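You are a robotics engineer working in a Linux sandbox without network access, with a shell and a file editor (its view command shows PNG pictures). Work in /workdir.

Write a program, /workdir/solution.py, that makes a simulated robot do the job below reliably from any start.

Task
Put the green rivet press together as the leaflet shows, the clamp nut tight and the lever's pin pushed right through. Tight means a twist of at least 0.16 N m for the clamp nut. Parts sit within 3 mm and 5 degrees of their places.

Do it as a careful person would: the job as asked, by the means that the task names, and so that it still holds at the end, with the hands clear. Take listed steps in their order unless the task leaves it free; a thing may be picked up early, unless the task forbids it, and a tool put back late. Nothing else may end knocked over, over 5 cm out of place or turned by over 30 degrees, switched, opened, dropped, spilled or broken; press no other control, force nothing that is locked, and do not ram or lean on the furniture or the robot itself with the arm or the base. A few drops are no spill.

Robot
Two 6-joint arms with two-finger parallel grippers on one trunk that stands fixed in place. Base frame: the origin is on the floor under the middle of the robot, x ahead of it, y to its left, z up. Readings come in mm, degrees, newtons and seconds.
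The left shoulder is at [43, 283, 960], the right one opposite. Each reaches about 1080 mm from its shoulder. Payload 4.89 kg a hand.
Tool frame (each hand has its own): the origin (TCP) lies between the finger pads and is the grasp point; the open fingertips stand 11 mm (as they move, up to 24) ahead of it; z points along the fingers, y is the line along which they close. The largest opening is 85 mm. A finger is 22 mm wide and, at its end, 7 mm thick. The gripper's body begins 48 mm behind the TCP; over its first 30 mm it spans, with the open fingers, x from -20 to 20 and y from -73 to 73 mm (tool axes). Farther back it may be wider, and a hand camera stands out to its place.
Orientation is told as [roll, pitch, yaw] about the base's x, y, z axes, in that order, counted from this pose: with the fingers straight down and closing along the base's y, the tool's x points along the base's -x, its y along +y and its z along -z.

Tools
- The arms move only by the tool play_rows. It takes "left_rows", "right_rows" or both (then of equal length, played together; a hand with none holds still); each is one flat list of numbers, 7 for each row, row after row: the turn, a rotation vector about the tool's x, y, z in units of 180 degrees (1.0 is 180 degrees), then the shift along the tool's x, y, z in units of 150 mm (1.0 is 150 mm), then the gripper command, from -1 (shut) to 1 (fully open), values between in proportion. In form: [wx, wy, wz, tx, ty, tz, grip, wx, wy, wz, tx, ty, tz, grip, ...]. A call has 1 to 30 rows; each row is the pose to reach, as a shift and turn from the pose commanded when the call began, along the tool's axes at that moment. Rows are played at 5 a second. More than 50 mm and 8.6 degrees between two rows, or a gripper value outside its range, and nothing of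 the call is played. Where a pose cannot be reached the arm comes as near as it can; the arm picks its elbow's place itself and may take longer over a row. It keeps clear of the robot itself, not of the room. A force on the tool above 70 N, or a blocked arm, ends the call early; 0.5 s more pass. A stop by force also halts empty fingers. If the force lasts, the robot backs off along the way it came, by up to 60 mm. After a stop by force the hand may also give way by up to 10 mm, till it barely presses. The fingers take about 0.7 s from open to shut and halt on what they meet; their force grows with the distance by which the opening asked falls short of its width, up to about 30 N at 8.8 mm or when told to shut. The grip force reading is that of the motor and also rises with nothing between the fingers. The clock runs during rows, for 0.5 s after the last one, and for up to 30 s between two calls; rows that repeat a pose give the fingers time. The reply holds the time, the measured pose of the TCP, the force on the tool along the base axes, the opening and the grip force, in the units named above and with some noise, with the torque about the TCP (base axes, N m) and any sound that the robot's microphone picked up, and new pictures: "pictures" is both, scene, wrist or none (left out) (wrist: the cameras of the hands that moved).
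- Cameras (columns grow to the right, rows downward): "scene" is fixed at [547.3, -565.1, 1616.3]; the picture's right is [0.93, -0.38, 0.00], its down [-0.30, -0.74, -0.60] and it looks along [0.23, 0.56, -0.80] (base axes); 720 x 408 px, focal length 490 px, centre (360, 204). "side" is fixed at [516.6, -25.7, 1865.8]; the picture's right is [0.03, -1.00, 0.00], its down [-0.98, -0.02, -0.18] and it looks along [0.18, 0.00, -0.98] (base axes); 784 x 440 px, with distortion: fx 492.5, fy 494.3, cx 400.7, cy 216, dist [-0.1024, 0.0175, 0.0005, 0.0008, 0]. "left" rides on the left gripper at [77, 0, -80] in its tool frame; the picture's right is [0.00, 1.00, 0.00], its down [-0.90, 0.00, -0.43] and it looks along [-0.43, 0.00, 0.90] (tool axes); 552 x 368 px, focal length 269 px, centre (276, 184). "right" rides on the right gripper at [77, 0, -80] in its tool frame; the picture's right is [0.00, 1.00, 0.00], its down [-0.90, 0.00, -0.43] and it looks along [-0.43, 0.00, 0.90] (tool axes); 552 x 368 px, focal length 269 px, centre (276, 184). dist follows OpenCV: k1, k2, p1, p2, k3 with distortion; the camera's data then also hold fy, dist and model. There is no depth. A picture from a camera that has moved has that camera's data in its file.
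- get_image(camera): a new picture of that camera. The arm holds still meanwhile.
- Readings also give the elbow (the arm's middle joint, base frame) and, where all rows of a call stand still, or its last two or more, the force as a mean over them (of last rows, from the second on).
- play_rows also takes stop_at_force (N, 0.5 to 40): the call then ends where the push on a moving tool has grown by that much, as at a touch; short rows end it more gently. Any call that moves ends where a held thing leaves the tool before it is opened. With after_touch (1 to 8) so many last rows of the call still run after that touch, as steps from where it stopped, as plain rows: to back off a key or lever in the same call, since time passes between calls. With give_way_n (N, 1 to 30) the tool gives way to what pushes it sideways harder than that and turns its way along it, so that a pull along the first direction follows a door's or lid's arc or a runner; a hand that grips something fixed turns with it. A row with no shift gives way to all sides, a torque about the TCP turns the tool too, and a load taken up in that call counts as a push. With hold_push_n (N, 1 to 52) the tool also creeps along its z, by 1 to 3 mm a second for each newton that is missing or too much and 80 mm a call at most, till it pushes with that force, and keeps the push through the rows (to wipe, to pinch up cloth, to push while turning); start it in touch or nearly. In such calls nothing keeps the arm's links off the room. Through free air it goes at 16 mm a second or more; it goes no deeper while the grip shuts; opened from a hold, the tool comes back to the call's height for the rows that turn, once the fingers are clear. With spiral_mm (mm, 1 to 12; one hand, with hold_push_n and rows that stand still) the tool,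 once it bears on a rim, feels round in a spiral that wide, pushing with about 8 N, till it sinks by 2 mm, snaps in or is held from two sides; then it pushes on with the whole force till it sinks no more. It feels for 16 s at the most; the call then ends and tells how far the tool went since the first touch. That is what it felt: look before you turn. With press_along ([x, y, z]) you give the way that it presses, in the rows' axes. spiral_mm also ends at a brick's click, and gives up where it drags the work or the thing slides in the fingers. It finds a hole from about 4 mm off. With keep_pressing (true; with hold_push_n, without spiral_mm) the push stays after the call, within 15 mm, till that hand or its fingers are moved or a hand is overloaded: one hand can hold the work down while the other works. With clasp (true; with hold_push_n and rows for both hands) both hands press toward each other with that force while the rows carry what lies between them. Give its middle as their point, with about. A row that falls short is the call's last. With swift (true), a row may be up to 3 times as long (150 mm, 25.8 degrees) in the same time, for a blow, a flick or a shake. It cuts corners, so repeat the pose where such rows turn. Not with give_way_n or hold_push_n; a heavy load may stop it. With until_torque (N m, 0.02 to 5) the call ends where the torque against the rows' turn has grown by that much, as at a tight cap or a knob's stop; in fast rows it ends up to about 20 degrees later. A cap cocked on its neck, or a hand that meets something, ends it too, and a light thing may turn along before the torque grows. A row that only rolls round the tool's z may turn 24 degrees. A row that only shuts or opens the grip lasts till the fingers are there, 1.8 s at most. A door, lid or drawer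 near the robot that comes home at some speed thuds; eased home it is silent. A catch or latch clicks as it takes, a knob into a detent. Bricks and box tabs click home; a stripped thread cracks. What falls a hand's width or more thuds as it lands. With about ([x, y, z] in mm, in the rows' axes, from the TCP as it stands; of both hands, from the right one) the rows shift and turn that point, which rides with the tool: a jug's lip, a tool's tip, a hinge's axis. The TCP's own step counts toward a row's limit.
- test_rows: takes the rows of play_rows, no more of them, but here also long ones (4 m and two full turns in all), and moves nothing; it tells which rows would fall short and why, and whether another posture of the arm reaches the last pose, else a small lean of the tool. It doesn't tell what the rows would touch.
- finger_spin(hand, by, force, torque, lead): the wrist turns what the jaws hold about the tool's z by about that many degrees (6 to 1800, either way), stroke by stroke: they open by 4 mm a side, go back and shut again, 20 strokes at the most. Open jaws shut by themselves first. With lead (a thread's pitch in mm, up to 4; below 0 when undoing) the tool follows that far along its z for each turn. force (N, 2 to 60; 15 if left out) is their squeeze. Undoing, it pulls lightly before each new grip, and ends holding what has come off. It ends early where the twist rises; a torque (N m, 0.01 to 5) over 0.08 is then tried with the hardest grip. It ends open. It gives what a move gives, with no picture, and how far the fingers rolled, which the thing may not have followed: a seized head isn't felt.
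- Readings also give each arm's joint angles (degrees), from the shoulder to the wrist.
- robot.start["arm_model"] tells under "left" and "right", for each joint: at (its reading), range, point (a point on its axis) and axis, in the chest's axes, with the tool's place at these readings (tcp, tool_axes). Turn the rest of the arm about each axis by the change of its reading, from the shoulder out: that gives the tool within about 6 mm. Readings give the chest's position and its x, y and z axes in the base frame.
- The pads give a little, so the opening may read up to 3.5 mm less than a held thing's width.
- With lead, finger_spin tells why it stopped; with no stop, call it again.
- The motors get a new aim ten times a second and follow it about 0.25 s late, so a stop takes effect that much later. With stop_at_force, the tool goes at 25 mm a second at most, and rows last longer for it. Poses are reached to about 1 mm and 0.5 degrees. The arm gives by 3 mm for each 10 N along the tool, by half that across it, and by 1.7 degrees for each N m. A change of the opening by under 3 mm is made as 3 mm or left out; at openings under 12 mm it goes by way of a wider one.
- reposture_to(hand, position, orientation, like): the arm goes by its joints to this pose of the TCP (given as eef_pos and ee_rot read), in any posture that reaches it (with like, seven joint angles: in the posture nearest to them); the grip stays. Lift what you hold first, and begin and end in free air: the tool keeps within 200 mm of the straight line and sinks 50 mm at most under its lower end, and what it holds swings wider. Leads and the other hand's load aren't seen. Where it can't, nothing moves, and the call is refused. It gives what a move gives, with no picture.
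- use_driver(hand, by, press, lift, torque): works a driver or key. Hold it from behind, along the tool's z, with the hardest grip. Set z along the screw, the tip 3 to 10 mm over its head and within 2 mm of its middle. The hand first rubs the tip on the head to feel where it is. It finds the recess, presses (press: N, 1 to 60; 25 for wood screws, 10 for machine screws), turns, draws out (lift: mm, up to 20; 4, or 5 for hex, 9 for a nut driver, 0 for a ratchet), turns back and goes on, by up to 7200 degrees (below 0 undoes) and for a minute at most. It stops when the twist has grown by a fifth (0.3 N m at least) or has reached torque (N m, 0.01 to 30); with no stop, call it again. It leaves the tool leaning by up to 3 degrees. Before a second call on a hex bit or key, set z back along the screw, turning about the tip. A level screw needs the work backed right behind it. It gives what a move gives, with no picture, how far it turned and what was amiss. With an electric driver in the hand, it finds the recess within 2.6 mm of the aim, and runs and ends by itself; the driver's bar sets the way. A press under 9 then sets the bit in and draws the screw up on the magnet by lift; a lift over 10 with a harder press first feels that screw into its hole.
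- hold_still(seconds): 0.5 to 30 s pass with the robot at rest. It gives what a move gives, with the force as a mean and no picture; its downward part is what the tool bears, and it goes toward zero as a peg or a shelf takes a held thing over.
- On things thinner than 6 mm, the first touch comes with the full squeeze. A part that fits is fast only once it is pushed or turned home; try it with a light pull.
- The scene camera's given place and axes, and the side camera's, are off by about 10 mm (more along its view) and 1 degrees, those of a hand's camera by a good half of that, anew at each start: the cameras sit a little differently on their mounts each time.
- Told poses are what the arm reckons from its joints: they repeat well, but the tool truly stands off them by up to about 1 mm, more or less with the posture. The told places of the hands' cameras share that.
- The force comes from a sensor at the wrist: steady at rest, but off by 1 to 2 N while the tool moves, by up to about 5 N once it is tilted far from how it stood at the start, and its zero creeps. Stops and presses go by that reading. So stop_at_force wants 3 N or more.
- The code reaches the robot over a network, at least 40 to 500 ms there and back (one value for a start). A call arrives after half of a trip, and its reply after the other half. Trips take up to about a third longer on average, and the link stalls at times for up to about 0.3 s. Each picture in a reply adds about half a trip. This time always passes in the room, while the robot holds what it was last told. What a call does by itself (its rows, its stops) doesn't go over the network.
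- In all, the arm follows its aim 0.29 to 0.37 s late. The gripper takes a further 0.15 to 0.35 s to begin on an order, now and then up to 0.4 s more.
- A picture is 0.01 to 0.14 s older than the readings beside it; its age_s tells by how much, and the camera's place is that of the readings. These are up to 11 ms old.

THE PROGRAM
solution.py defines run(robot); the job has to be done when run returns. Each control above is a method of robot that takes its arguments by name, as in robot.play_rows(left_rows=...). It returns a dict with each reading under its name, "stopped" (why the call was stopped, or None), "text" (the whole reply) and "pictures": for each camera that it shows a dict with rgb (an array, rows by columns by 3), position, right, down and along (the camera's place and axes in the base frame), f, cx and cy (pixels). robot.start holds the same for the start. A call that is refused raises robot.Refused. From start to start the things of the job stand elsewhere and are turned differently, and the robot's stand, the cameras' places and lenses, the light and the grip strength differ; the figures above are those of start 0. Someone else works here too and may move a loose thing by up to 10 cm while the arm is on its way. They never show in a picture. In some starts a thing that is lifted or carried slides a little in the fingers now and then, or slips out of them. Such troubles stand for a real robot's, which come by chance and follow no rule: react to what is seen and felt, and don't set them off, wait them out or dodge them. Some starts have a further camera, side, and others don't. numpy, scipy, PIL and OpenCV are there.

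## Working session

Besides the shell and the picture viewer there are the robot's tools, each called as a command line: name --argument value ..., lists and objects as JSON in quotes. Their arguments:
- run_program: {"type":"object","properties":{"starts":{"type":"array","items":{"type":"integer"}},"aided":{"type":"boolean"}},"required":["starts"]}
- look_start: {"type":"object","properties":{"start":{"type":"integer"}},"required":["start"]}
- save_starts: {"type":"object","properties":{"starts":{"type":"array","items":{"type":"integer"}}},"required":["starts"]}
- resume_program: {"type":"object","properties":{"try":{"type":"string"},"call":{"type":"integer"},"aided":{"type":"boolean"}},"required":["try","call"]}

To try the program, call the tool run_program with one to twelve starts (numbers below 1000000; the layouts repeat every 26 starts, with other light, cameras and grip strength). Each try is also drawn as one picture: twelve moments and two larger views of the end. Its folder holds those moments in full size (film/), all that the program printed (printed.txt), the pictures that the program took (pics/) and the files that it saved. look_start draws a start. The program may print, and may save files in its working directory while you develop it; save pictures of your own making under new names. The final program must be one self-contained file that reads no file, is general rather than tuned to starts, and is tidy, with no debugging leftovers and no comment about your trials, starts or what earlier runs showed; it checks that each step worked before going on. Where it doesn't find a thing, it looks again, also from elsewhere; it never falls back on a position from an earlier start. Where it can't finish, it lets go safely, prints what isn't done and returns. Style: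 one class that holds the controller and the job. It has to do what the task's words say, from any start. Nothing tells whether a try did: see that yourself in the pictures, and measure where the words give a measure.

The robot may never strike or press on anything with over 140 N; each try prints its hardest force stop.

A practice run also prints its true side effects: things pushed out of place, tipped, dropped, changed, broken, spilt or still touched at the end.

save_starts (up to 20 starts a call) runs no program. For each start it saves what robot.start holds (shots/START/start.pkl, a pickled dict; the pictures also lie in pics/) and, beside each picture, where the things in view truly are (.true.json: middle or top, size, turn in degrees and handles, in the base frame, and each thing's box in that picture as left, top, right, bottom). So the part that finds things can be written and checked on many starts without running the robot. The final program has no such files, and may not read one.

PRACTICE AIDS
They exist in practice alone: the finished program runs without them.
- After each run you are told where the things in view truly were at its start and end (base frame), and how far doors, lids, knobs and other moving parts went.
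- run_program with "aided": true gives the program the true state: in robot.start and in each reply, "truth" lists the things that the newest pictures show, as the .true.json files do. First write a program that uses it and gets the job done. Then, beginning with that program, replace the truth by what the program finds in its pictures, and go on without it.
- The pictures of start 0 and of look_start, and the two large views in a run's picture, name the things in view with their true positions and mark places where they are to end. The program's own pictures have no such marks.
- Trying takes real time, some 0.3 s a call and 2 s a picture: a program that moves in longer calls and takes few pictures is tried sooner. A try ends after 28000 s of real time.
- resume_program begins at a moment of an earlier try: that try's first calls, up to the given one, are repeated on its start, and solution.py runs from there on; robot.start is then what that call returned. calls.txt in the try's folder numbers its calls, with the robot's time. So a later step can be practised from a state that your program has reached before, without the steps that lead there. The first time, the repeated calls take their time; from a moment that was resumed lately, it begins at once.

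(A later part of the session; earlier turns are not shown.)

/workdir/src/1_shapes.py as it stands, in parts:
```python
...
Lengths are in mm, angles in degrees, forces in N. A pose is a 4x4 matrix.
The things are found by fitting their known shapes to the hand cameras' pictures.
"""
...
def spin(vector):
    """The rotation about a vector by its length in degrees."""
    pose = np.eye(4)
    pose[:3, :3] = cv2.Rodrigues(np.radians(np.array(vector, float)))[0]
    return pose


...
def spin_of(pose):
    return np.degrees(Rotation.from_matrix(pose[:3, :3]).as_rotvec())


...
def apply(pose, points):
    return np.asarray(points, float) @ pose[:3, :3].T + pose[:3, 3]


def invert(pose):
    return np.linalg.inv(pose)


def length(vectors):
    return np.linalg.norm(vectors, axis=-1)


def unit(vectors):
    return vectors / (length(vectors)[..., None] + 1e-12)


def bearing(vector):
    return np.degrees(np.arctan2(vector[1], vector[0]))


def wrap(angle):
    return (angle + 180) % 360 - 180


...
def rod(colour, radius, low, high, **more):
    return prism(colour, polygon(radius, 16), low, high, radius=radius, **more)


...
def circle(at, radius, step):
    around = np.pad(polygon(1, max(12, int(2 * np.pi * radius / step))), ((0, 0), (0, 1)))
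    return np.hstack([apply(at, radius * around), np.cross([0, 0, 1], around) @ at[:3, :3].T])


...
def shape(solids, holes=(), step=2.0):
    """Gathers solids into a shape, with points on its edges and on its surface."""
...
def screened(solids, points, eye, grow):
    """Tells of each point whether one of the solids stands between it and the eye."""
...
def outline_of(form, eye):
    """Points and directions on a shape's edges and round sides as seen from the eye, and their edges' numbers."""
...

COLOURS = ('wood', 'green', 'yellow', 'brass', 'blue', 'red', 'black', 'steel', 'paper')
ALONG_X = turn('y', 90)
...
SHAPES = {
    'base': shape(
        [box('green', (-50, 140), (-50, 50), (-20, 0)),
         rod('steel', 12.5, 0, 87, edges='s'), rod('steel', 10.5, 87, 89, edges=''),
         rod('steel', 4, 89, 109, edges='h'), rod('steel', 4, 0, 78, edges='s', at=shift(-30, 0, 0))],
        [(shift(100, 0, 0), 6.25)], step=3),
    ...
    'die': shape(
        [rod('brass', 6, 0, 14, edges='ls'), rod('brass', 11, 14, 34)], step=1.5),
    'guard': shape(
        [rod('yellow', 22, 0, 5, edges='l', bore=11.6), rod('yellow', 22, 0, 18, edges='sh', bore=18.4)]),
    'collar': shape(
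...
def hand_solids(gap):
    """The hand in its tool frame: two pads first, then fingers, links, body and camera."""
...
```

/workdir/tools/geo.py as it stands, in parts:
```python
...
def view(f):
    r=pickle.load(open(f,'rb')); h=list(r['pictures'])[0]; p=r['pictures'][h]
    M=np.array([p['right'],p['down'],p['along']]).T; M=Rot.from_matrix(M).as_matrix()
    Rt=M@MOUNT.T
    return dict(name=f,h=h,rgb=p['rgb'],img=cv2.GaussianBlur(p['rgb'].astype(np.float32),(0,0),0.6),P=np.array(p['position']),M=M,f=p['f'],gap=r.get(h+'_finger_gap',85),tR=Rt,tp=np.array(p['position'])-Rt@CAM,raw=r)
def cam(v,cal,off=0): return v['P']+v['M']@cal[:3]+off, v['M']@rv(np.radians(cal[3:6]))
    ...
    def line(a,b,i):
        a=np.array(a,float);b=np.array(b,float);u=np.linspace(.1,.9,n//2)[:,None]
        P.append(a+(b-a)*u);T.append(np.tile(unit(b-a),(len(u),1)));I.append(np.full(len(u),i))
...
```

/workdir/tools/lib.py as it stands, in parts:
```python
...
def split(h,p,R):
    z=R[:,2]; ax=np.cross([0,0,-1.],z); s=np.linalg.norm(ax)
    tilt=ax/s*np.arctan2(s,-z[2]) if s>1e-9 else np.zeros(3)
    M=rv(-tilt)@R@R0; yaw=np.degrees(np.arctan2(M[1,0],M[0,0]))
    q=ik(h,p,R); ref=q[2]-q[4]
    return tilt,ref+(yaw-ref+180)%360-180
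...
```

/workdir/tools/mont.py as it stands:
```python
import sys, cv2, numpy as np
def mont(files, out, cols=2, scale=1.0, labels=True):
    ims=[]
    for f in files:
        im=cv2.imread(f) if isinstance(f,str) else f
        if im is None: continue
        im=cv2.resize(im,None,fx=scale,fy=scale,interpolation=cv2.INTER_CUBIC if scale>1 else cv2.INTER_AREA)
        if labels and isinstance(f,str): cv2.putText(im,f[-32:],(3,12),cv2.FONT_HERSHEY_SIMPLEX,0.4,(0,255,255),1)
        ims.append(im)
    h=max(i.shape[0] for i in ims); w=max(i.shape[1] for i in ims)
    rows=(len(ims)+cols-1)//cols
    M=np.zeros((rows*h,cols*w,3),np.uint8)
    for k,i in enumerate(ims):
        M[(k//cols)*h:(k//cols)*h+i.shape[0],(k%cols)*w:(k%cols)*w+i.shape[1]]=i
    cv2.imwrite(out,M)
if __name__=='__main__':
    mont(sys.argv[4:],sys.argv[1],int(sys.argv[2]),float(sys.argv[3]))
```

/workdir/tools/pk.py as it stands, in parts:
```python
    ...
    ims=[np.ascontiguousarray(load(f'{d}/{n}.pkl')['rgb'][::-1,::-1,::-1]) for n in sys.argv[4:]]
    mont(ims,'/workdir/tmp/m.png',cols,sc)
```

```bash
cd /workdir && cat > tmp/colstats.py <<'E'
import pickle,sys; sys.path.insert(0,'tools')
exec(open('src/1_shapes.py').read())
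import matplotlib
E
python3 -c "import matplotlib" 2>&1; cat > tools/data.py <<'E'
import pickle,numpy as np,cv2
def load(s):
    D=pickle.load(open(f'/workdir/data/s{s}.pkl','rb'))
    for v in D['views']: v['pic']['rgb']=cv2.imdecode(v['pic']['rgb'],1)
    return D
def true_poses(G,truth):
    """truth list -> poses in the frames of SHAPES (resting parts only)"""
    shift,turn,S=G['shift'],G['turn'],G['SHAPES']; out={}
    for t in truth:
        n=t['name'].split()[-1]; c=shift(t['centre'])
        if n=='leaflet': out[n]=shift(*t['centre'][:2],740)@turn('z',t['yaw']+90)@shift(-96.5,0,0)
        elif n=='pin': out[n]=c@turn('z',t['yaw']+90)@turn('y',90)@turn('z',90)@shift(-S[n].middle)
        elif n=='lever': out[n]=c@turn('z',t['yaw'])@turn('y',3.2 if t['centre'][2]>756 else -1)@shift(-S[n].middle)
        else: out[n]=c@turn('z',t['yaw'])@shift(-S[n].middle)
    return out
def fixtures(G,col):
    shift,turn=G['shift'],G['turn']; r=turn('z',-90)
    return dict(base=shift(col[0],col[1],760)@r,block=shift(col[0]+90,col[1]-270,790)@r,cradle=shift(col[0]-85,col[1]-275,740)@r)
E
cat > tmp/colstats.py <<'E'
import pickle,sys; sys.path.insert(0,'tools')
exec(open('src/1_shapes.py').read())
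from data import *
G=globals(); out={}; tab=[]
for s in range(20):
    D=load(s); meds={'left':[],'right':[]}
    for v in D['views']:
        p=v['pic']; C=np.eye(4); C[:3,:3]=np.array([p['right'],p['down'],p['along']]).T; C[:3,3]=p['position']
        img=cv2.GaussianBlur(p['rgb'].astype(np.float32),(0,0),1.0)
        P={**fixtures(G,D['col']),**true_poses(G,v['truth'])}
        def px(X):
            Y=apply(invert(C),X); uv=Y[:,:2]/Y[:,2:]*p['f']+[275.5,183.5]
            ok=(Y[:,2]>10)&(uv>2).all(1)&(uv<[549,365]).all(1)
            ok&=~screened(hand_solids(85),apply(invert(v['pose'] if False else C@invert(MT)),X),MT[:3,3],3)
            for n,T in P.items(): ok&=~screened(SHAPES[n].solids,apply(invert(T),X),apply(invert(T),C[:3,3]),-.3)
            return uv,ok
        a=np.radians(25.5); MT=np.eye(4); MT[:3,:3]=[[0,-np.cos(a),-np.sin(a)],[1,0,0],[0,-np.sin(a),np.cos(a)]]; MT[:3,3]=[77.6,0,-80.1]
        X=np.array([(x,y,740) for x in np.arange(-190,300,12)+D['col'][0] for y in np.arange(-560,400,12)+D['col'][1]])
        uv,ok=px(X); c=img[uv[ok,1].astype(int),uv[ok,0].astype(int)]; m=np.median(c,0); meds[v['h']].append(m)
        if v['tag']=='over': 
            L=np.log((c+8)/(m+8)); out.setdefault('table',[]).append(L[::4])
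        if v['tag']!='over':
          for n,T in P.items():
            F=SHAPES[n]; X=apply(T,F.skin[:,:3]); uv,ok=px(X)
            ok&=(unit(C[:3,3]-X)*(F.skin[:,3:]@T[:3,:3].T)).sum(1)>.6
            if length(T[:3,3]-C[:3,3])>300 and n!='leaflet': continue
            for k in set(F.colours):
                o=ok&(F.colours==k); c=img[uv[o,1].astype(int),uv[o,0].astype(int)]
                out.setdefault(n+' '+COLOURS[k],[]).append(np.log((c+8)/(m+8))[::3])
    for h in meds:
        M=np.array(meds[h]); print(s,h[0],M[:2].mean(0).round(),'lum range',M[:,1].min().round(),M[:,1].max().round(),'rg',np.ptp(np.log(M[:,0]/M[:,1])).round(2),'bg',np.ptp(np.log(M[:,2]/M[:,1])).round(2),end=' | ')
    print()
pickle.dump(out,open('tmp/col.pkl','wb'))
ims=[]
for k,L in out.items():
    L=np.vstack(L); q=np.column_stack([L[:,0]-L[:,1],L[:,2]-L[:,1],L.mean(1)])
    row=[]
    for (i,j,r) in((0,1,(-1.5,1.5)),(2,1,(-2.2,.8))):
        H=np.histogram2d(q[:,j],q[:,i],150,[(-1.5,1.5),r])[0]; H=(255*(H/H.max())**.35).astype(np.uint8)[::-1]
        im=cv2.applyColorMap(cv2.resize(H,(225,225)),cv2.COLORMAP_JET)
        for g in np.arange(-2,1.6,.5):
            x=int((g-r[0])/3*225); y=int((1.5-g)/3*225); c=(255,255,255) if g==0 else (110,110,110)
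            cv2.line(im,(x,0),(x,225),c,1); cv2.line(im,(0,y),(225,y),c,1)
        row.append(im)
    im=np.hstack(row); cv2.putText(im,k,(3,14),0,.55,(255,255,255),2); ims.append(im)
from mont import mont
mont(ims,'tmp/m.png',4)
E
python3 tmp/colstats.py
```

```text
Traceback (most recent call last):
  File "<string>", line 1, in <module>
    import matplotlib
ModuleNotFoundError: No module named 'matplotlib'
0 l [nan nan nan] lum range nan nan rg nan bg nan | 0 r [nan nan nan] lum range nan nan rg nan bg nan | 
1 l [nan nan nan] lum range nan nan rg nan bg nan | 1 r [nan nan nan] lum range nan nan rg nan bg nan | 
2 l [nan nan nan] lum range nan nan rg nan bg nan | 2 r [nan nan nan] lum range nan nan rg nan bg nan | 
3 l [nan nan nan] lum range nan nan rg nan bg nan | 3 r [nan nan nan] lum range nan nan rg nan bg nan | 
4 l [nan nan nan] lum range nan nan rg nan bg nan | 4 r [nan nan nan] lum range nan nan rg nan bg nan | 
5 l [nan nan nan] lum range nan nan rg nan bg nan | 5 r [nan nan nan] lum range nan nan rg nan bg nan | 
6 l [nan nan nan] lum range nan nan rg nan bg nan | 6 r [nan nan nan] lum range nan nan rg nan bg nan | 
7 l [nan nan nan] lum range nan nan rg nan bg nan | 7 r [nan nan nan] lum range nan nan rg nan bg nan | 
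8 l [nan nan nan] lum range nan nan rg nan bg nan | 8 r [nan nan nan] lum range nan nan rg nan bg nan | 
9 l [nan nan nan] lum range nan nan rg nan bg nan | 9 r [nan nan nan] lum range nan nan rg nan bg nan | 
10 l [nan nan nan] lum range nan nan rg nan bg nan | 10 r [nan nan nan] lum range nan nan rg nan bg nan | 
11 l [nan nan nan] lum range nan nan rg nan bg nan | 11 r [nan nan nan] lum range nan nan rg nan bg nan | 
12 l [nan nan nan] lum range nan nan rg nan bg nan | 12 r [nan nan nan] lum range nan nan rg nan bg nan | 
13 l [nan nan nan] lum range nan nan rg nan bg nan | 13 r [nan nan nan] lum range nan nan rg nan bg nan | 
14 l [nan nan nan] lum range nan nan rg nan bg nan | 14 r [nan nan nan] lum range nan nan rg nan bg nan | 
15 l [nan nan nan] lum range nan nan rg nan bg nan | 15 r [nan nan nan] lum range nan nan rg nan bg nan | 
16 l [nan nan nan] lum range nan nan rg nan bg nan | 16 r [nan nan nan] lum range nan nan rg nan bg nan | 
17 l [nan nan nan] lum range nan nan rg nan bg nan | 17 r [nan nan nan] lum range nan nan rg nan bg nan | 
18 l [nan nan nan] lum range nan nan rg nan bg nan | 18 r [nan nan nan] lum range nan nan rg nan bg nan | 
19 l [nan nan nan] lum range nan nan rg nan bg nan | 19 r [nan nan nan] lum range nan nan rg nan bg nan | 
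numpy/_core/fromnumeric.py:3860: RuntimeWarning: Mean of empty slice.
  return _methods._mean(a, axis=axis, dtype=dtype,
numpy/_core/_methods.py:136: RuntimeWarning: invalid value encountered in divide
  ret = um.true_divide(
/workdir/tmp/colstats.py:39: RuntimeWarning: invalid value encountered in divide
  H=np.histogram2d(q[:,j],q[:,i],150,[(-1.5,1.5),r])[0]; H=(255*(H/H.max())**.35).astype(np.uint8)[::-1]
/workdir/tmp/colstats.py:39: RuntimeWarning: invalid value encountered in cast
  H=np.histogram2d(q[:,j],q[:,i],150,[(-1.5,1.5),r])[0]; H=(255*(H/H.max())**.35).astype(np.uint8)[::-1]
```

View /workdir/tmp/m.png

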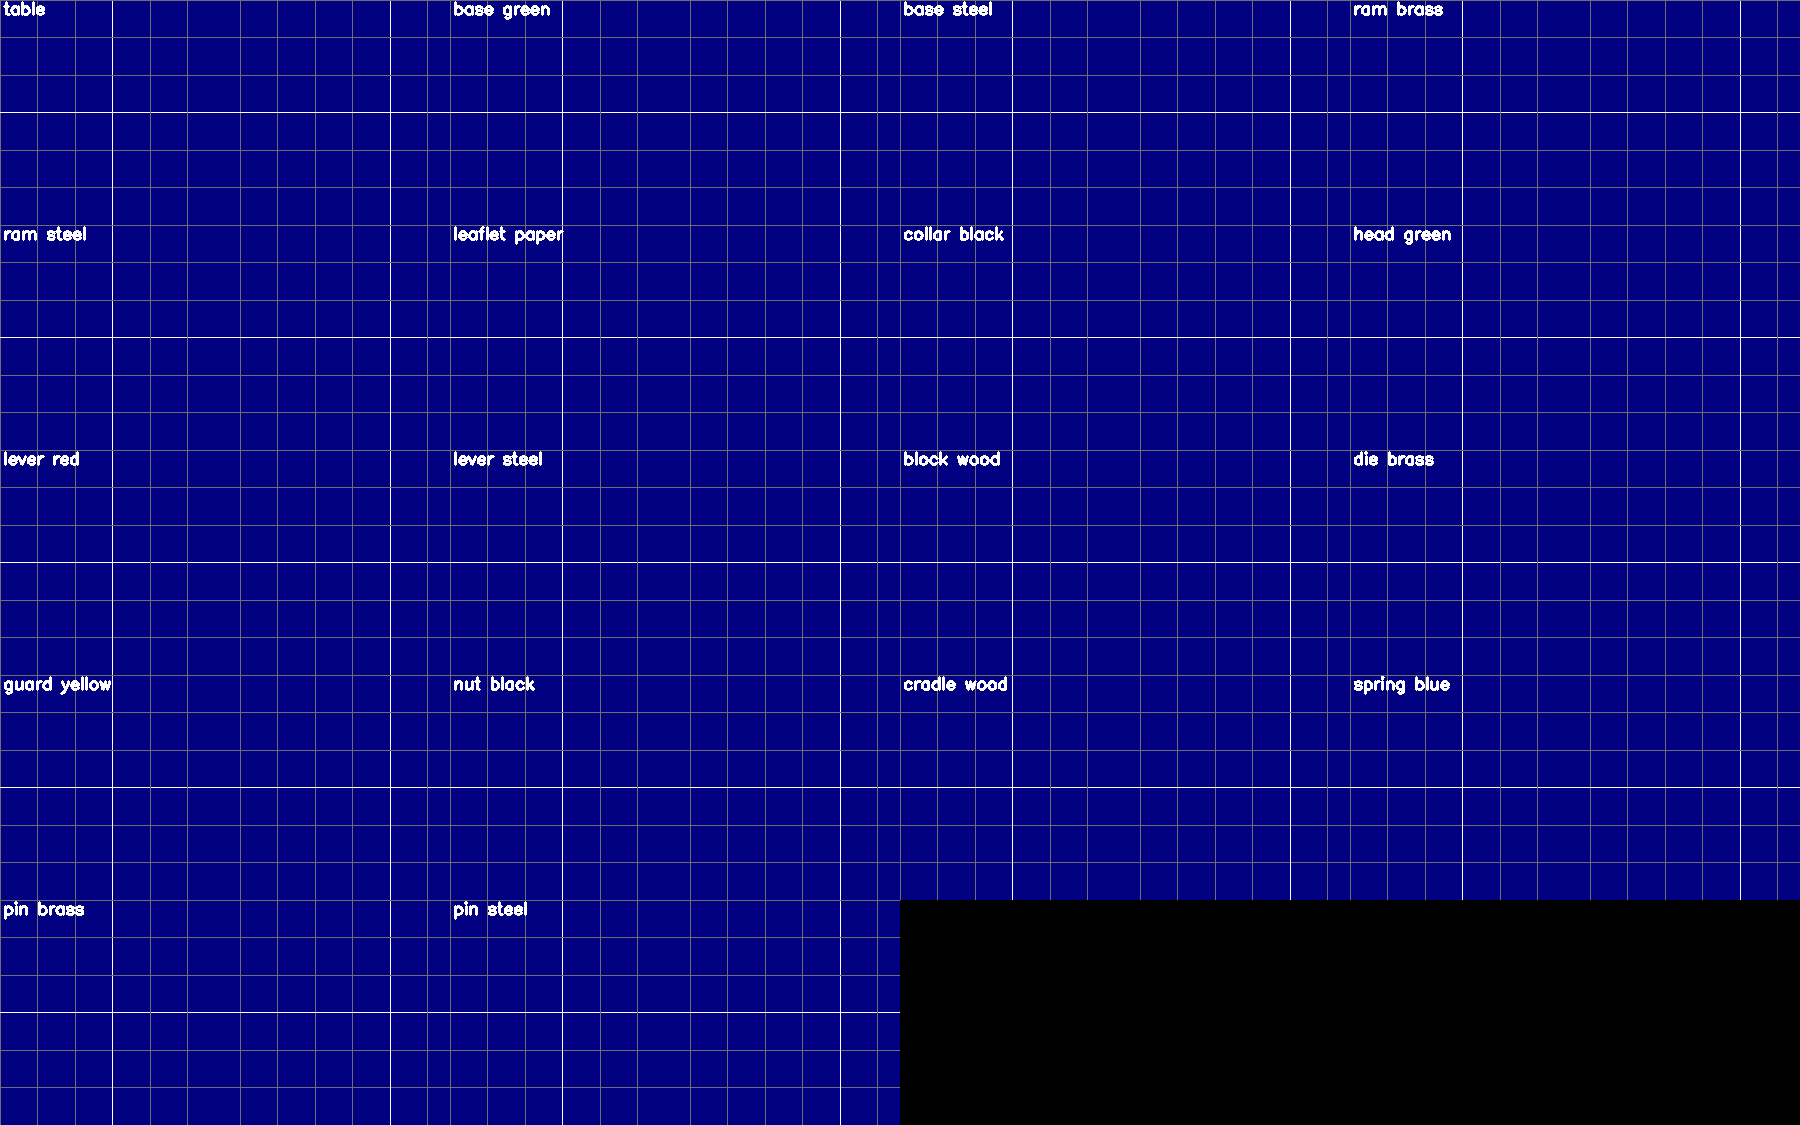

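```bash
cd /workdir && sed -i 's/screened(hand_solids(85),/screened(hand_solids(85)[:-2],/' tmp/colstats.py && python3 tmp/colstats.py 2>&1 | cut -c1-170
```

```text
0 l [169. 146. 117.] lum range 122.0 152.0 rg 0.03 bg 0.04 | 0 r [172. 147. 120.] lum range 118.0 148.0 rg 0.04 bg 0.1 | 
1 l [155. 137. 110.] lum range 116.0 138.0 rg 0.02 bg 0.05 | 1 r [153. 130. 102.] lum range 119.0 133.0 rg 0.04 bg 0.06 | 
2 l [151. 130.  99.] lum range 107.0 135.0 rg 0.04 bg 0.06 | 2 r [136. 115.  90.] lum range 98.0 120.0 rg 0.07 bg 0.1 | 
3 l [151. 136. 115.] lum range 122.0 148.0 rg 0.06 bg 0.12 | 3 r [166. 140. 115.] lum range 118.0 145.0 rg 0.06 bg 0.11 | 
4 l [145. 123.  96.] lum range 98.0 124.0 rg 0.03 bg 0.05 | 4 r [136. 125. 102.] lum range 103.0 137.0 rg 0.05 bg 0.11 | 
5 l [145. 120.  87.] lum range 113.0 131.0 rg 0.1 bg 0.11 | 5 r [143. 120.  87.] lum range 102.0 128.0 rg 0.04 bg 0.11 | 
6 l [114. 101.  87.] lum range 84.0 108.0 rg 0.03 bg 0.04 | 6 r [131. 120. 105.] lum range 96.0 126.0 rg 0.03 bg 0.04 | 
7 l [153. 134. 107.] lum range 116.0 144.0 rg 0.04 bg 0.07 | 7 r [159. 142. 119.] lum range 113.0 150.0 rg 0.05 bg 0.08 | 
8 l [162. 146. 124.] lum range 123.0 160.0 rg 0.03 bg 0.06 | 8 r [161. 148. 129.] lum range 132.0 155.0 rg 0.05 bg 0.07 | 
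9 l [148. 132. 109.] lum range 120.0 151.0 rg 0.05 bg 0.11 | 9 r [146. 125. 100.] lum range 116.0 134.0 rg 0.06 bg 0.11 | 
10 l [154. 119.  91.] lum range 101.0 126.0 rg 0.03 bg 0.05 | 10 r [141. 125. 105.] lum range 109.0 137.0 rg 0.05 bg 0.08 | 
11 l [160. 139. 110.] lum range 117.0 152.0 rg 0.05 bg 0.07 | 11 r [167. 138. 107.] lum range 114.0 155.0 rg 0.05 bg 0.09 | 
12 l [163. 147. 125.] lum range 126.0 154.0 rg 0.04 bg 0.05 | 12 r [162. 152. 135.] lum range 124.0 156.0 rg 0.04 bg 0.08 | 
13 l [158. 146. 130.] lum range 142.0 161.0 rg 0.02 bg 0.03 | 13 r [157. 149. 137.] lum range 128.0 157.0 rg 0.04 bg 0.07 | 
14 l [143. 119.  87.] lum range 103.0 126.0 rg 0.03 bg 0.03 | 14 r [122. 102.  78.] lum range 96.0 113.0 rg 0.04 bg 0.07 | 
15 l [140. 126. 108.] lum range 102.0 130.0 rg 0.03 bg 0.04 | 15 r [167. 149. 131.] lum range 132.0 160.0 rg 0.03 bg 0.04 | 
16 l [145. 120.  95.] lum range 107.0 132.0 rg 0.03 bg 0.06 | 16 r [168. 140. 112.] lum range 104.0 144.0 rg 0.03 bg 0.07 | 
17 l [129. 112.  90.] lum range 102.0 126.0 rg 0.06 bg 0.11 | 17 r [133. 116.  97.] lum range 104.0 132.0 rg 0.07 bg 0.12 | 
18 l [123. 103.  75.] lum range 85.0 110.0 rg 0.05 bg 0.12 | 18 r [124.  99.  70.] lum range 90.0 116.0 rg 0.06 bg 0.13 | 
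19 l [185. 164. 142.] lum range 133.0 172.0 rg 0.04 bg 0.06 | 19 r [175. 156. 135.] lum range 134.0 162.0 rg 0.05 bg 0.06 | 
```

View /workdir/tmp/m.png

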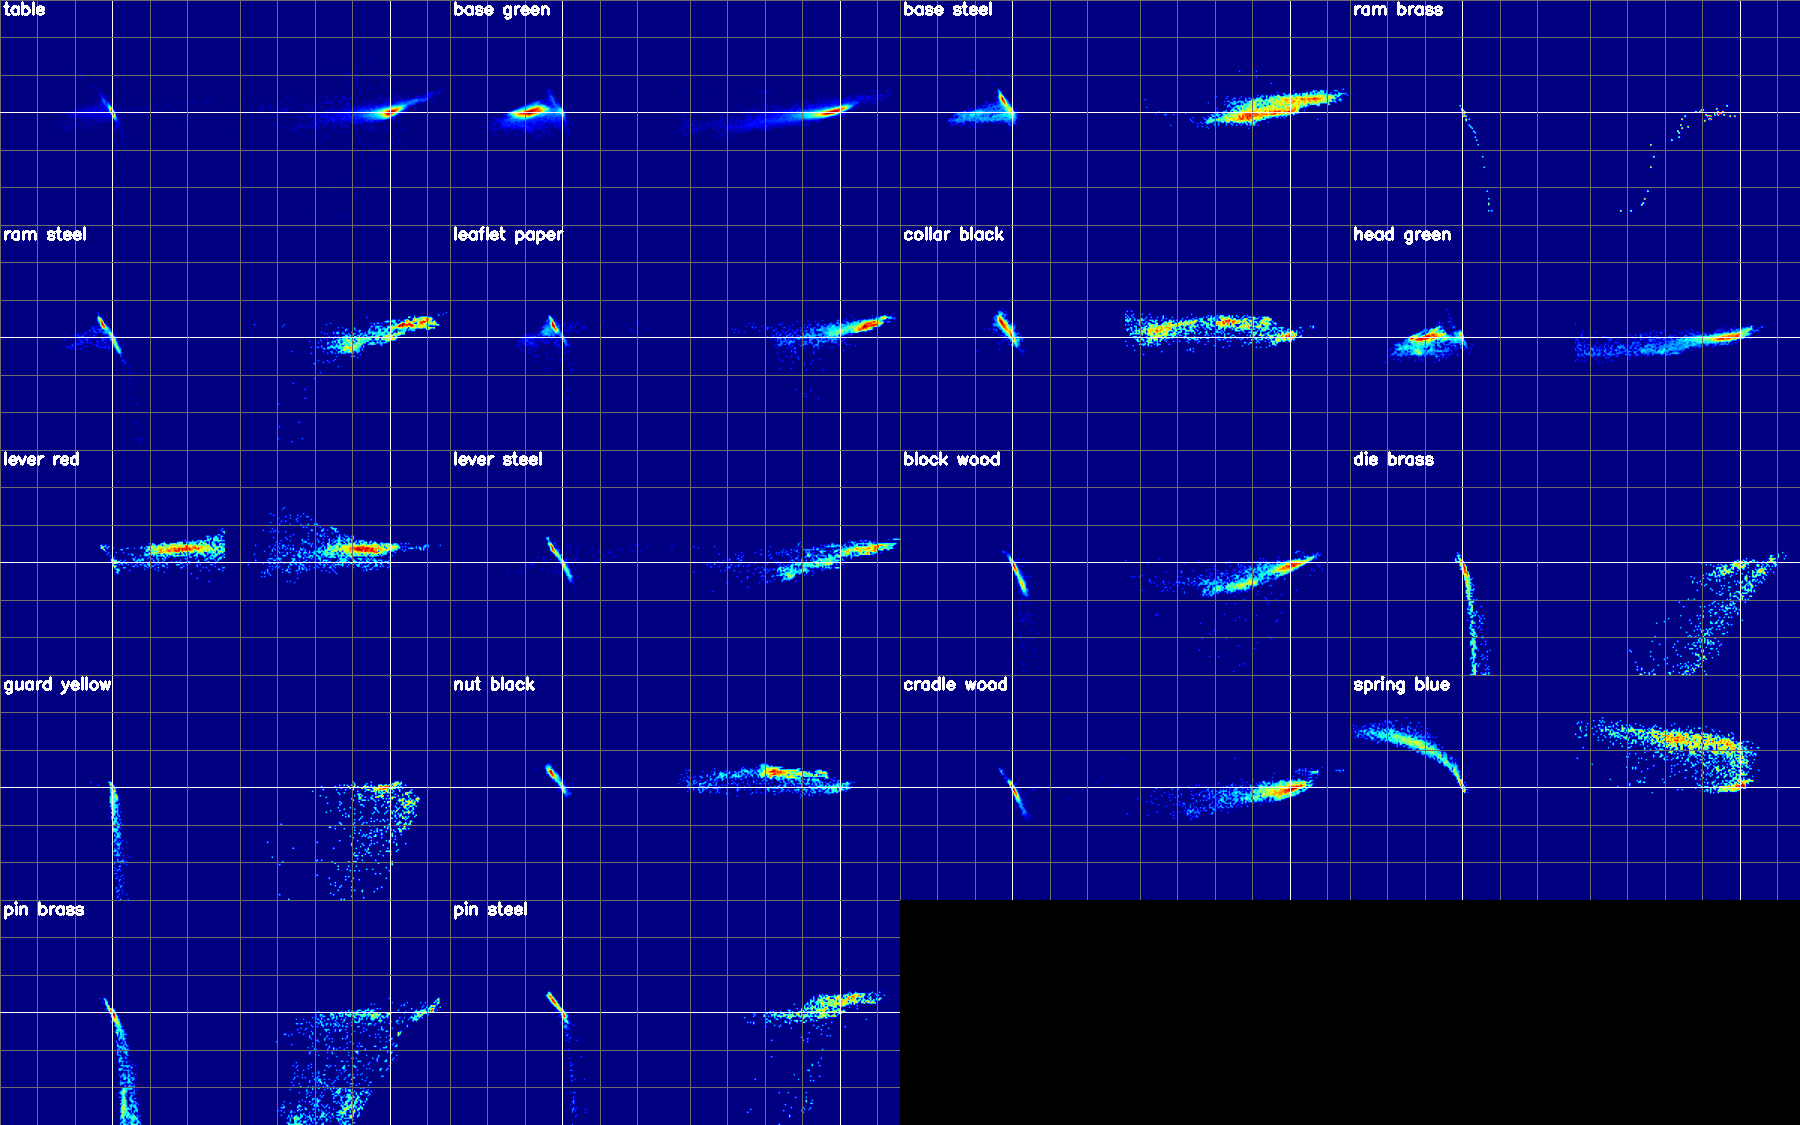

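```bash
cd /workdir && python3 - <<'E'
s=open('src/1_shapes.py').read()
s=s.replace("COLOURS = ('wood', 'green', 'yellow', 'brass', 'blue', 'red', 'black', 'steel', 'paper')","COLOURS = ('bench', 'wood', 'green', 'brass', 'blue', 'red', 'black', 'steel', 'paper')")
s=s.replace("rod('yellow'","rod('brass'")
s+='''

# ---------------------------------------------------------------- pictures

def ramp(values, low, high):
    return np.clip((values - low) / (high - low), 0, 1)


def colour_maps(rgb, bench):
    """For each of COLOURS, how much each pixel looks like it, judged against the bench's colour."""
    red, green, blue = cv2.split(np.log((cv2.GaussianBlur(rgb, (0, 0), 0.9) + 8) / (bench + 8)))
    warm, cool, light = red - green, blue - green, (red + green + blue) / 3
    maps = {'blue': ramp(cool, 0.28, 0.48) * ramp(-warm, 0.2, 0.35), 'red': ramp(warm, 0.3, 0.55)}
    maps['green'] = ramp(-warm - 0.4 * np.maximum(cool, 0), 0.08, 0.22) * (1 - maps['blue'])
    maps['brass'] = ramp(-cool - 0.15 * np.maximum(-light, 0), 0.25, 0.55) * (1 - maps['red'])
    plain = 1 - np.max(list(maps.values()), axis=0)
    grey = ramp(cool - warm, 0.10, 0.26)
    maps['black'] = plain * np.maximum(grey * ramp(-light, 0.05, 0.3), ramp(-light, 0.8, 1.2))
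    maps['steel'] = maps['paper'] = plain * grey * ramp(light, -0.25, 0)
    maps['bench'] = plain * (1 - grey) * ramp(light, -1.0, -0.6)
    slope = np.hypot(cv2.Sobel(light, cv2.CV_32F, 1, 0), cv2.Sobel(light, cv2.CV_32F, 0, 1))
    maps['wood'] = plain * ramp(slope, 0.1, 0.5)
    return np.array([maps[colour] for colour in COLOURS], np.float16)


def nearest_edges(image, pixels, normals, reach):
    """Along each normal, the way to the most telling edge within reach, and that edge's strength."""
    way = np.arange(-reach - 1.5, reach + 1.51, 0.25)
    profile = 0
    for aside in (-0.8, 0, 0.8):
        spots = (pixels + aside * normals[:, ::-1] * [1, -1])[:, None] + normals[:, None] * way[:, None]
        profile = profile + cv2.remap(image, spots.astype(np.float32), None, cv2.INTER_CUBIC,
                                      borderMode=cv2.BORDER_REPLICATE) / 3
    slope, way = length(profile[:, 4:] - profile[:, :-4]), way[3:-3]
    before, peak, after = slope[:, :-2], slope[:, 1:-1], slope[:, 2:]
    worth = peak * ((peak >= before) & (peak > after)) * np.exp(-0.8 * (way / reach) ** 2)
    best = np.arange(len(pixels)), worth.argmax(1)
    bend = np.minimum(before[best] - 2 * peak[best] + after[best], -1e-6)
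    found = worth[best] > 0
    return found * (way[best[1]] + 0.125 * (before[best] - after[best]) / bend), found * peak[best]


def robust_step(jacobian, misses, weights, stiffness, strain, scale):
    """The change that best removes the misses, outliers aside, against a pull toward the prior."""
    step = np.zeros(jacobian.shape[1])
    for _ in range(8):
        trust = weights / (1 + ((misses - jacobian @ step) / scale) ** 2) / scale ** 2 / 3
        step = np.linalg.solve(jacobian.T @ (jacobian * trust[:, None]) + np.diag(stiffness),
                               jacobian.T @ (trust * misses) - stiffness * strain)
    return step


def leverage(found, frame):
    """How matched edge points move across their edges as they are shifted and turned in a frame."""
    pull = found.pull @ frame[:3, :3]
    return np.hstack([pull, np.radians(np.cross(apply(invert(frame), found.points), pull))])


def nudge(twist):
    return shift(twist[:3]) @ spin(twist[3:])


def camera_pose(shot):
    pose = shift(shot['position'])
    pose[:3, :3] = Rotation.from_matrix(np.transpose([shot['right'], shot['down'], shot['along']])).as_matrix()
    return pose
'''
open('src/1_shapes.py','w').write(s)
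E
cat > src/4_vision.py <<'E'

    # ------------------------------------------------------------ seeing

    def look(self, hand):
        """Takes a picture with a hand's camera. A hand's first picture has to show mostly bench."""
        shot = self.robot.get_image(camera=hand)['pictures'][hand]
        rgb, told = shot['rgb'].astype(np.float32), camera_pose(shot)
        bench = self.bench_colour.setdefault(hand, np.median(rgb[90:230, 130:420], axis=(0, 1)))
        tools = {side: self.tool(side) for side in HANDS}
        tools[hand] = told @ invert(self.mount[hand])
        return SimpleNamespace(hand=hand, told=told, offset=np.zeros(3), tools=tools,
                               gaps={side: round(self.gap(side)) for side in HANDS},
                               focal=shot['f'], centre=np.array([shot['cx'], shot['cy']]) - 0.5,
                               size=np.array(rgb.shape[1::-1]), colours=colour_maps(rgb, bench),
                               image=cv2.GaussianBlur(rgb * (130 / bench.mean()), (0, 0), 0.6))

    def eye(self, view):
        return shift(view.offset) @ view.told @ self.mount_error[view.hand]

    def project(self, view, points):
        """The pixels of points, and which of them lie in the picture."""
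        local = apply(invert(self.eye(view)), points)
        pixels = view.focal * local[..., :2] / np.maximum(local[..., 2:], 1) + view.centre
        return pixels, (local[..., 2] > 20) & (pixels > 3).all(-1) & (pixels < view.size - 4).all(-1)

    def blockers(self, view, name):
        """What may hide a thing in a picture: groups of solids, each with its pose and a margin."""
        groups = [(hand_solids(view.gaps[side])[:-2 if side == view.hand else None], view.tools[side], 1.0)
                  for side in HANDS]
        return groups + [(SHAPES[other].solids, pose, -0.25) for other, pose in self.where.items() if other != name]

    def in_sight(self, view, name, pose, points):
        eye = self.eye(view)[:3, 3]
        seen = self.project(view, points)[1]
        for solids, frame, margin in self.blockers(view, name) + [(SHAPES[name].solids, pose, -0.25)]:
            back = invert(frame)
            seen[seen] = ~screened(solids, apply(back, points[seen]), apply(back, eye), margin)
        return seen

    def unexplained(self, view, name):
        """The pixels that show neither a hand nor any known thing but this one."""
        free = np.ones(view.size[::-1], np.uint8)
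        for solids, frame, _ in self.blockers(view, name):
            for solid in solids:
                corners = apply(frame, np.vstack(solid.corners))
                if apply(invert(self.eye(view)), corners)[:, 2].min() > 5:
                    cv2.fillConvexPoly(free, cv2.convexHull(self.project(view, corners)[0].astype(np.int32)), 0)
        return cv2.erode(free, np.ones((4, 4), np.uint8))

    def match(self, view, name, pose, reach):
        """Pairs the visible edges of a thing at this pose with edges in the picture."""
        eye = self.eye(view)
        points, directions, numbers = outline_of(SHAPES[name], apply(invert(pose), eye[:3, 3]))
        points, directions = apply(pose, points), directions @ pose[:3, :3].T
        keep = self.in_sight(view, name, pose, points)
        points, directions, numbers = points[keep], directions[keep], numbers[keep]
        pixels = self.project(view, points)[0]
        along = unit(self.project(view, points + 0.1 * directions)[0] - pixels)
        normals = along[:, ::-1] * [1, -1]
        one, two = cKDTree(pixels).query_pairs(6, output_type='ndarray').T
        twins = ((numbers[one] != numbers[two]) & (abs((along[one] * along[two]).sum(1)) > 0.9)
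                 & (abs(((pixels[one] - pixels[two]) * normals[one]).sum(1)) < 2.5))
        keep = ~np.isin(np.arange(len(points)), [one[twins], two[twins]])
        points, pixels, normals = points[keep], pixels[keep], normals[keep]
        misses, strengths = nearest_edges(view.image, pixels, normals, reach) if keep.any() else np.zeros((2, 0))
        local = apply(invert(eye), points)
        inward = -(normals * local[:, :2]).sum(1) / local[:, 2]
        pull = np.column_stack([normals, inward]) * view.focal / local[:, 2:]
        return SimpleNamespace(points=points, pull=pull @ eye[:3, :3].T, misses=misses,
                               weights=ramp(strengths, 4, 20))

    def refine(self, name, pose, views, slack, axes=np.eye(4), reaches=(6, 4, 2.5, 1.5, 1.5)):
        """Fits a thing's edges to pictures. Slack is how far it may shift along and turn about the axes."""
        frame = axes.copy()
        frame[:3, 3] = apply(pose, SHAPES[name].middle)
        inside, twist = invert(frame) @ pose, np.zeros(6)
        for reach in reaches:
            found = [self.match(view, name, pose, reach) for view in views]
            misses, weights = (np.concatenate([getattr(f, key) for f in found]) for key in ('misses', 'weights'))
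            jacobian = np.vstack([leverage(f, frame @ shift(twist[:3])) for f in found])
            step = robust_step(jacobian, misses, weights, np.power(slack, -2.0), twist, max(0.4, reach / 4))
            twist += step
            pose = frame @ nudge(twist) @ inside
        hits = np.minimum(2 * weights, 1) * (abs(misses - jacobian @ step) < 0.8)
        return SimpleNamespace(pose=pose, support=hits.sum() / (len(hits) + 10), count=len(hits))

    def likeness(self, name, poses, views, masks, surround=None):
        """For many poses at once, how well the pictures' colours agree with a thing being there."""
        form = SHAPES[name]
        spots, labels = form.skin, form.colours
        if COLOURS[labels[0]] == 'wood':
            spots = np.vstack(form.edges)[:, :3]
            spots = np.hstack([spots, np.tile([0, 0, 1], (len(spots), 1))])[spots[:, 2] > form.corners[:, 2].min()]
        chosen = np.random.default_rng(0).permutation(len(spots))[:140 if len(poses) > 50 else 900]
        spots, labels = spots[chosen], labels[chosen]
        if surround is not None:
            spots, labels = np.vstack([spots, surround]), np.append(labels, np.zeros(len(surround), int))
        turned = np.swapaxes(poses[:, :3, :3], 1, 2).astype(np.float32)
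        points, normals = spots[:, :3] @ turned + poses[:, None, :3, 3], spots[:, 3:] @ turned
        mirrors = (labels == COLOURS.index('steel')) & (normals[..., 2] < 0.5)
        agreed, asked = np.zeros((2, *mirrors.shape))
        for view, mask in zip(views, masks):
            pixels, inside = self.project(view, points)
            columns, rows = np.moveaxis((pixels + 0.5) * inside[..., None], -1, 0).astype(int)
            sight = unit(self.eye(view)[:3, 3] - apply_each(poses, form.middle))
            weight = np.maximum((normals @ sight[..., None])[..., 0], 0) * inside * mask[rows, columns] * ~mirrors
            agreed += weight * view.colours[labels, rows, columns]
            asked += weight
        own = labels > 0
        score = agreed[:, own].sum(1) / (asked[:, own].sum(1) + 0.01 * own.sum())
        return score * (1 if own.all() else ramp(agreed[:, ~own].sum(1) / (asked[:, ~own].sum(1) + 1), -0.2, 0.6))

    def search(self, name, views, rest, floor):
        """The likeliest poses of a thing that rests in this attitude at this height, by colour."""
        form, masks = SHAPES[name], [self.unexplained(view, name) for view in views]
        mark = max((s for s in form.solids), key=lambda s: (s.colour != 'steel' or name == 'ram', bulk(s)))
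        anchor, corners = apply(rest, np.vstack(mark.corners).mean(0)), apply(rest, form.corners)
        rest = shift(-anchor[0], -anchor[1], floor - corners[:, 2].min()) @ rest
        corners, height = apply(rest, form.corners), apply(rest, np.vstack(mark.corners))[:, 2].max()
        outward = unit((corners - corners.mean(0)) * [1, 1, 0])
        rim = corners[ConvexHull(corners[:, :2]).vertices, :2]
        rim = np.vstack([rim, (rim + np.roll(rim, 1, 0)) / 2])
        rim = np.column_stack([rim + 12 * unit(rim - rim.mean(0)), np.full(len(rim), floor)])
        surround = np.hstack([apply(invert(rest), rim), np.tile(rest[2, :3], (len(rim), 1))])

        cell = 2.5 * form.step
        spots = np.mgrid[450:1300:cell, -800:800:cell, height:height + 1].reshape(3, -1).T
        agreed, asked = np.zeros((2, len(spots)))
        for view, mask in zip(views, masks):
            pixels, inside = self.project(view, spots)
            columns, rows = ((pixels + 0.5) * inside[:, None]).astype(int).T
            maps = view.colours[[COLOURS.index(mark.colour), 0]].astype(np.float32) * mask
            wide = int(np.clip(2.2 * form.span * view.focal / (self.eye(view)[2, 3] - floor), 30, 200))
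            likely = cv2.blur(maps[0], (9, 9)) * ramp(cv2.blur(maps[1], (wide, wide)), 0, 0.2)
            agreed += inside * mask[rows, columns] * likely[rows, columns]
            asked += inside * mask[rows, columns]
        spots = spots[np.argsort(-agreed / (asked + 0.5))[:400]]
        yaws = [0] if name in ROUND and abs(rest[2, 2]) > 0.99 else np.arange(0, 360, 15)
        places = np.array([(x, y, yaw) for x, y, _ in spots for yaw in yaws])

        def scored(places):
            return self.likeness(name, flat_poses(places) @ rest, views, masks, surround)

        scores, best, chance = scored(places), [], np.random.default_rng(0)
        for _ in range(4):
            place = places[scores.argmax()]
            scores[(length(places[:, :2] - place[:2]) < 25) & (abs(wrap(places[:, 2] - place[2])) < 50)] = -1
            for size in (1, 0.5, 0.25):
                tries = place + size * chance.normal(size=(150, 3)) * [cell, cell, 8 * (len(yaws) > 1)]
                tries[0] = place
                worth = scored(tries)
                place = tries[worth.argmax()]
            best.append((worth.max(), flat_poses(place[None])[0] @ rest))
        return best

    def calibrate(self, views):
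        """Fits the base's pose together with the way each camera sits off its told place."""
        twists, base = {hand: np.zeros(6) for hand in HANDS}, self.where['base']
        for reach, give in ((14, 6), (10, 6), (7, 4), (4, 2), (2.5, 0.5), (1.5, 0.4), (1.5, 0.4)):
            found = [self.match(view, 'base', base, reach) for view in views]
            blocks = []
            for number, (view, edges) in enumerate(zip(views, found)):
                block = np.zeros((len(edges.misses), 18 + 3 * len(views)))
                first = 6 + 6 * HANDS.index(view.hand)
                block[:, :6] = leverage(edges, base)
                block[:, first:first + 6] = -leverage(edges, self.eye(view))
                block[:, 18 + 3 * number:21 + 3 * number] = -edges.pull
                blocks.append(block)
            slack = [50, 50, 50, 0.01, 0.01, 20] + [6, 6, 6, 0.6, 0.6, 0.6] * 2 + [give] * 3 * len(views)
            strain = np.concatenate([np.zeros(6), *twists.values(), *(view.offset for view in views)])
            misses, weights = (np.concatenate([getattr(f, key) for f in found]) for key in ('misses', 'weights'))
            step = robust_step(np.vstack(blocks), misses, weights, np.power(slack, -2.0), strain, max(0.4, reach / 4))
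            base = base @ nudge(step[:6] * [1, 1, 1, 0, 0, 1])
            for hand, change in zip(HANDS, step[6:18].reshape(2, 6)):
                twists[hand] += change
                self.mount_error[hand] = nudge(twists[hand])
            for view, change in zip(views, step[18:].reshape(-1, 3)):
                view.offset += change
        self.where['base'] = base
        return [self.refine('base', base, [view], [0.01] * 6, reaches=[1.5]).support for view in views]
E
cat >> src/1_shapes.py <<'E'


def apply_each(poses, point):
    return poses[:, :3, :3] @ point + poses[:, :3, 3]


def flat_poses(places):
    """Poses for rows of x, y and yaw."""
    poses = np.tile(np.eye(4), (len(places), 1, 1))
    poses[:, :3, :3] = Rotation.from_euler('z', places[:, 2:], degrees=True).as_matrix()
    poses[:, :2, 3] = places[:, :2]
    return poses


def bulk(solid):
    return np.ptp(solid.outline, axis=0).prod()


HANDS = ('left', 'right')
ROUND = ('die', 'guard', 'collar', 'nut', 'spring', 'ram')
E
cat > tools/off.py <<'E'
"""offline harness for the vision section"""
import sys,time,pickle; sys.path.insert(0,'/workdir/tools')
from data import *
from mont import mont
stub='''
class Off:
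    def __init__(self):
        self.bench_colour={}; self.where={}; self.mount_error={h:np.eye(4) for h in HANDS}; self.robot=self
        a=np.radians(25.5); M=shift(77.6,0,-80.1); M[:3,:3]=[[0,-np.cos(a),-np.sin(a)],[1,0,0],[0,-np.sin(a),np.cos(a)]]
        self.mount={h:M for h in HANDS}
    def get_image(self,camera): return {'pictures':{camera:self.cur['pic']}}
    def tool(self,h): return shift(0,0,3000)
    def gap(self,h): return self.cur['gap']
    def view(self,v):
        self.cur=v; w=self.look(v['h']); w.rgb=v['pic']['rgb']; w.truth=v.get('truth'); w.tag=v.get('tag'); return w
'''
exec(open('/workdir/src/1_shapes.py').read()+stub+open('/workdir/src/4_vision.py').read())
G=globals()
def draw(b,view,things,sc=2,crop=None):
    im=cv2.resize(view.rgb[...,::-1],None,fx=sc,fy=sc,interpolation=cv2.INTER_CUBIC); im=(255*(im/255.)**.8).astype(np.uint8); allp=[]
    for n,T in things.items():
        P=apply(T,outline_of(SHAPES[n],apply(invert(T),b.eye(view)[:3,3]))[0]); uv=b.project(view,P)[0]; allp.append(uv)
        for q in (uv[b.in_sight(view,n,T,P)]+.5)*sc-.5: cv2.circle(im,tuple(np.round(q*8).astype(int)),7,(255,0,255),-1,cv2.LINE_AA,3)
    if crop:
        c=(np.vstack(allp).mean(0)*sc).astype(int); im=cv2.getRectSubPix(im,(crop,crop),tuple(map(float,c)))
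    return np.ascontiguousarray(im[::-1,::-1])
E
cat > tmp/t1.py <<'E'
exec(open('/workdir/tools/off.py').read())
out={}
for s in map(int,sys.argv[1:]) if sys.argv[1:] else range(20):
    D=load(s); b=Off(); V=[b.view(v) for v in D['views']]; over=[v for v in V if v.tag=='over']; cal=[v for v in V if v.tag=='cal']
    t=time.time()
    c=max((b.search('base',over,np.eye(4),z)[0] for z in (700,720,740,760,780)),key=lambda a:a[0]); t1=time.time()-t
    b.where['base']=c[1]; F=fixtures(G,D['col'])['base']
    e0=(c[1][:3,3]-F[:3,3]).round(),round(bearing(c[1][:3,0]))
    sup=b.calibrate(cal); B=b.where['base']
    print(s,round(c[0],2),*e0,'->',(B[:3,3]-F[:3,3]).round(2),round(bearing(B[:3,0]),2),'sup',np.round([min(sup),np.mean(sup)],2),'off',np.round(max(length(v.offset) for v in cal),2),*[np.r_[b.mount_error[h][:3,3],spin_of(b.mount_error[h])].round(1) for h in HANDS],f'{t1:.0f}s {time.time()-t-t1:.1f}s')
    out[s]=(B,b.mount_error)
if not sys.argv[1:]: pickle.dump(out,open('data/cal.pkl','wb'))
E
python3 tmp/t1.py
```

```text
0 0.85 [ -14. -873.  -40.] 94 -> [ -14.01 -873.39  -40.  ] 94.39 sup [0. 0.] off 0.0 [0. 0. 0. 0. 0. 0.] [0. 0. 0. 0. 0. 0.] 4s 0.1s
1 0.84 [  30. -857.  -40.] 102 -> [ -14.19 -885.21  -30.93] 79.66 sup [0.   0.01] off 0.0 [-0.  0. -0. -0. -0.  0.] [0. 0. 0. 0. 0. 0.] 4s 0.1s
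2 0.87 [3. 5. 0.] -97 -> [ 0.27 -0.39 -0.04] -90.33 sup [0.83 0.9 ] off 0.49 [ 3.1  5.2  3.3  0.5 -0.1  0.5] [-1.9 -1.4 -2.4  0.3 -0.7 -0.1] 4s 0.4s
3 0.86 [2. 3. 0.] -97 -> [-0.17  0.19  0.73] -90.18 sup [0.77 0.86] off 0.52 [ 4.6  1.5  1.7 -0.1 -0.2 -0.1] [ 5.4 -2.   2.1  0.5  0.  -0.2] 3s 0.4s
4 0.88 [ 2.  3. 20.] -96 -> [ 0.1  -0.16  0.23] -90.22 sup [0.83 0.89] off 0.63 [ 0.5 -1.2 -0.9  0.4 -0.5  0.1] [-2.5  1.4  4.9  0.9 -0.4 -0.1] 4s 0.5s
5 0.91 [-2. -7. 20.] -93 -> [0.19 0.35 2.84] -89.98 sup [0.3  0.72] off 1.32 [-3.  -0.3 15.   0.3  0.3  0.1] [ 0.9  1.4  2.8  0.1 -0.4  0. ] 4s 0.4s
6 0.82 [ 105. -823.   20.] 95 -> [ 186.25 -795.74   16.89] 117.74 sup [0.   0.03] off 0.0 [-0. -0. -0.  0. -0. -0.] [0. 0. 0. 0. 0. 0.] 4s 0.1s
7 0.86 [ -25. -867.  -40.] 88 -> [ -24.85 -867.32  -40.  ] 88.05 sup [0. 0.] off 0.0 [0. 0. 0. 0. 0. 0.] [0. 0. 0. 0. 0. 0.] 4s 0.1s
8 0.84 [2. 3. 0.] -92 -> [ 0.3  -0.01 -1.6 ] -90.04 sup [0.8 0.9] off 0.91 [-1.9  4.3  8.3  0.2 -0.5  0.2] [  1.3   5.4 -13.2   0.1  -0.1   0.8] 4s 0.4s
9 0.89 [ 3. -1.  0.] -94 -> [-0.47 -0.48 -0.85] -90.33 sup [0.81 0.89] off 0.55 [-2.2 -2.6 -4.  -0.4 -0.4  0.1] [-1.6  4.8 -7.1  0.4 -0.   0.5] 4s 0.5s
10 0.86 [8. 2. 0.] -96 -> [-0.12  0.51 -0.29] -89.91 sup [0.84 0.91] off 0.47 [-1.5 -2.2 -2.2  0.6 -0.2  0.2] [ 7.3  1.9  7.  -0.2 -0.6  0.4] 4s 0.4s
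11 0.86 [  -9. -869.  -40.] 95 -> [  -9.28 -868.73  -40.  ] 95.3 sup [0. 0.] off 0.0 [0. 0. 0. 0. 0. 0.] [0. 0. 0. 0. 0. 0.] 4s 0.1s
12 0.86 [-2. 10.  0.] -94 -> [ 0.31  0.37 -1.24] -90.07 sup [0.73 0.83] off 0.55 [-0.9  6.8  5.9 -0.1 -0.  -0. ] [ 0.2 -0.   2.5  0.2  0.1  0.6] 4s 0.5s
13 0.86 [ 7. -2.  0.] -92 -> [-0.06  0.21  0.01] -90.19 sup [0.83 0.92] off 0.53 [ 9.1  2.6 -4.8 -0.1 -0.1  0.3] [ 3.9 -0.7 -4.3  0.3  0.4 -0.5] 4s 0.5s
14 0.91 [ 4. -1.  0.] -94 -> [ 0.23 -0.11  0.28] -90.13 sup [0.79 0.88] off 0.48 [-2.   5.9 -3.8  0.8 -0.7  0.2] [-0.1  4.1 -3.9  0.4 -0.5 -0.1] 4s 0.4s
15 0.88 [ 4. -2.  0.] -97 -> [-0.59  0.44 -1.18] -90.03 sup [0.81 0.87] off 0.82 [ 3.2 -0.5 -0.5  0.4  0.3 -0. ] [-0.4  1.5  0.8  0.1  0.6 -0.1] 4s 0.5s
16 0.83 [  -9. -704.   40.] -71 -> [  -9.2  -703.53   40.  ] -71.37 sup [0. 0.] off 0.0 [0. 0. 0. 0. 0. 0.] [0. 0. 0. 0. 0. 0.] 4s 0.1s
17 0.9 [15.  1.  0.] -100 -> [-0.04 -0.19 -0.68] -90.27 sup [0.69 0.88] off 0.59 [ 1.3 -4.7  6.6  0.1 -0.9  0.7] [ 3.3 -0.6  5.6  0.3  0.4 -0.1] 4s 0.4s
18 0.89 [ 6.  1. 20.] -91 -> [-0.14  0.15  0.04] -90.09 sup [0.73 0.85] off 0.43 [ 1.4 -3.7 -0.4  0.  -0.   0.1] [ 4.3 -6.4 -1.8  0.5 -0.2 -0.1] 4s 0.5s
19 0.87 [ -69. -817.   40.] 85 -> [ -68.57 -816.66   40.  ] 85.43 sup [0. 0.] off 0.0 [0. 0. 0. 0. 0. 0.] [0. 0. 0. 0. 0. 0.] 4s 0.1s
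```

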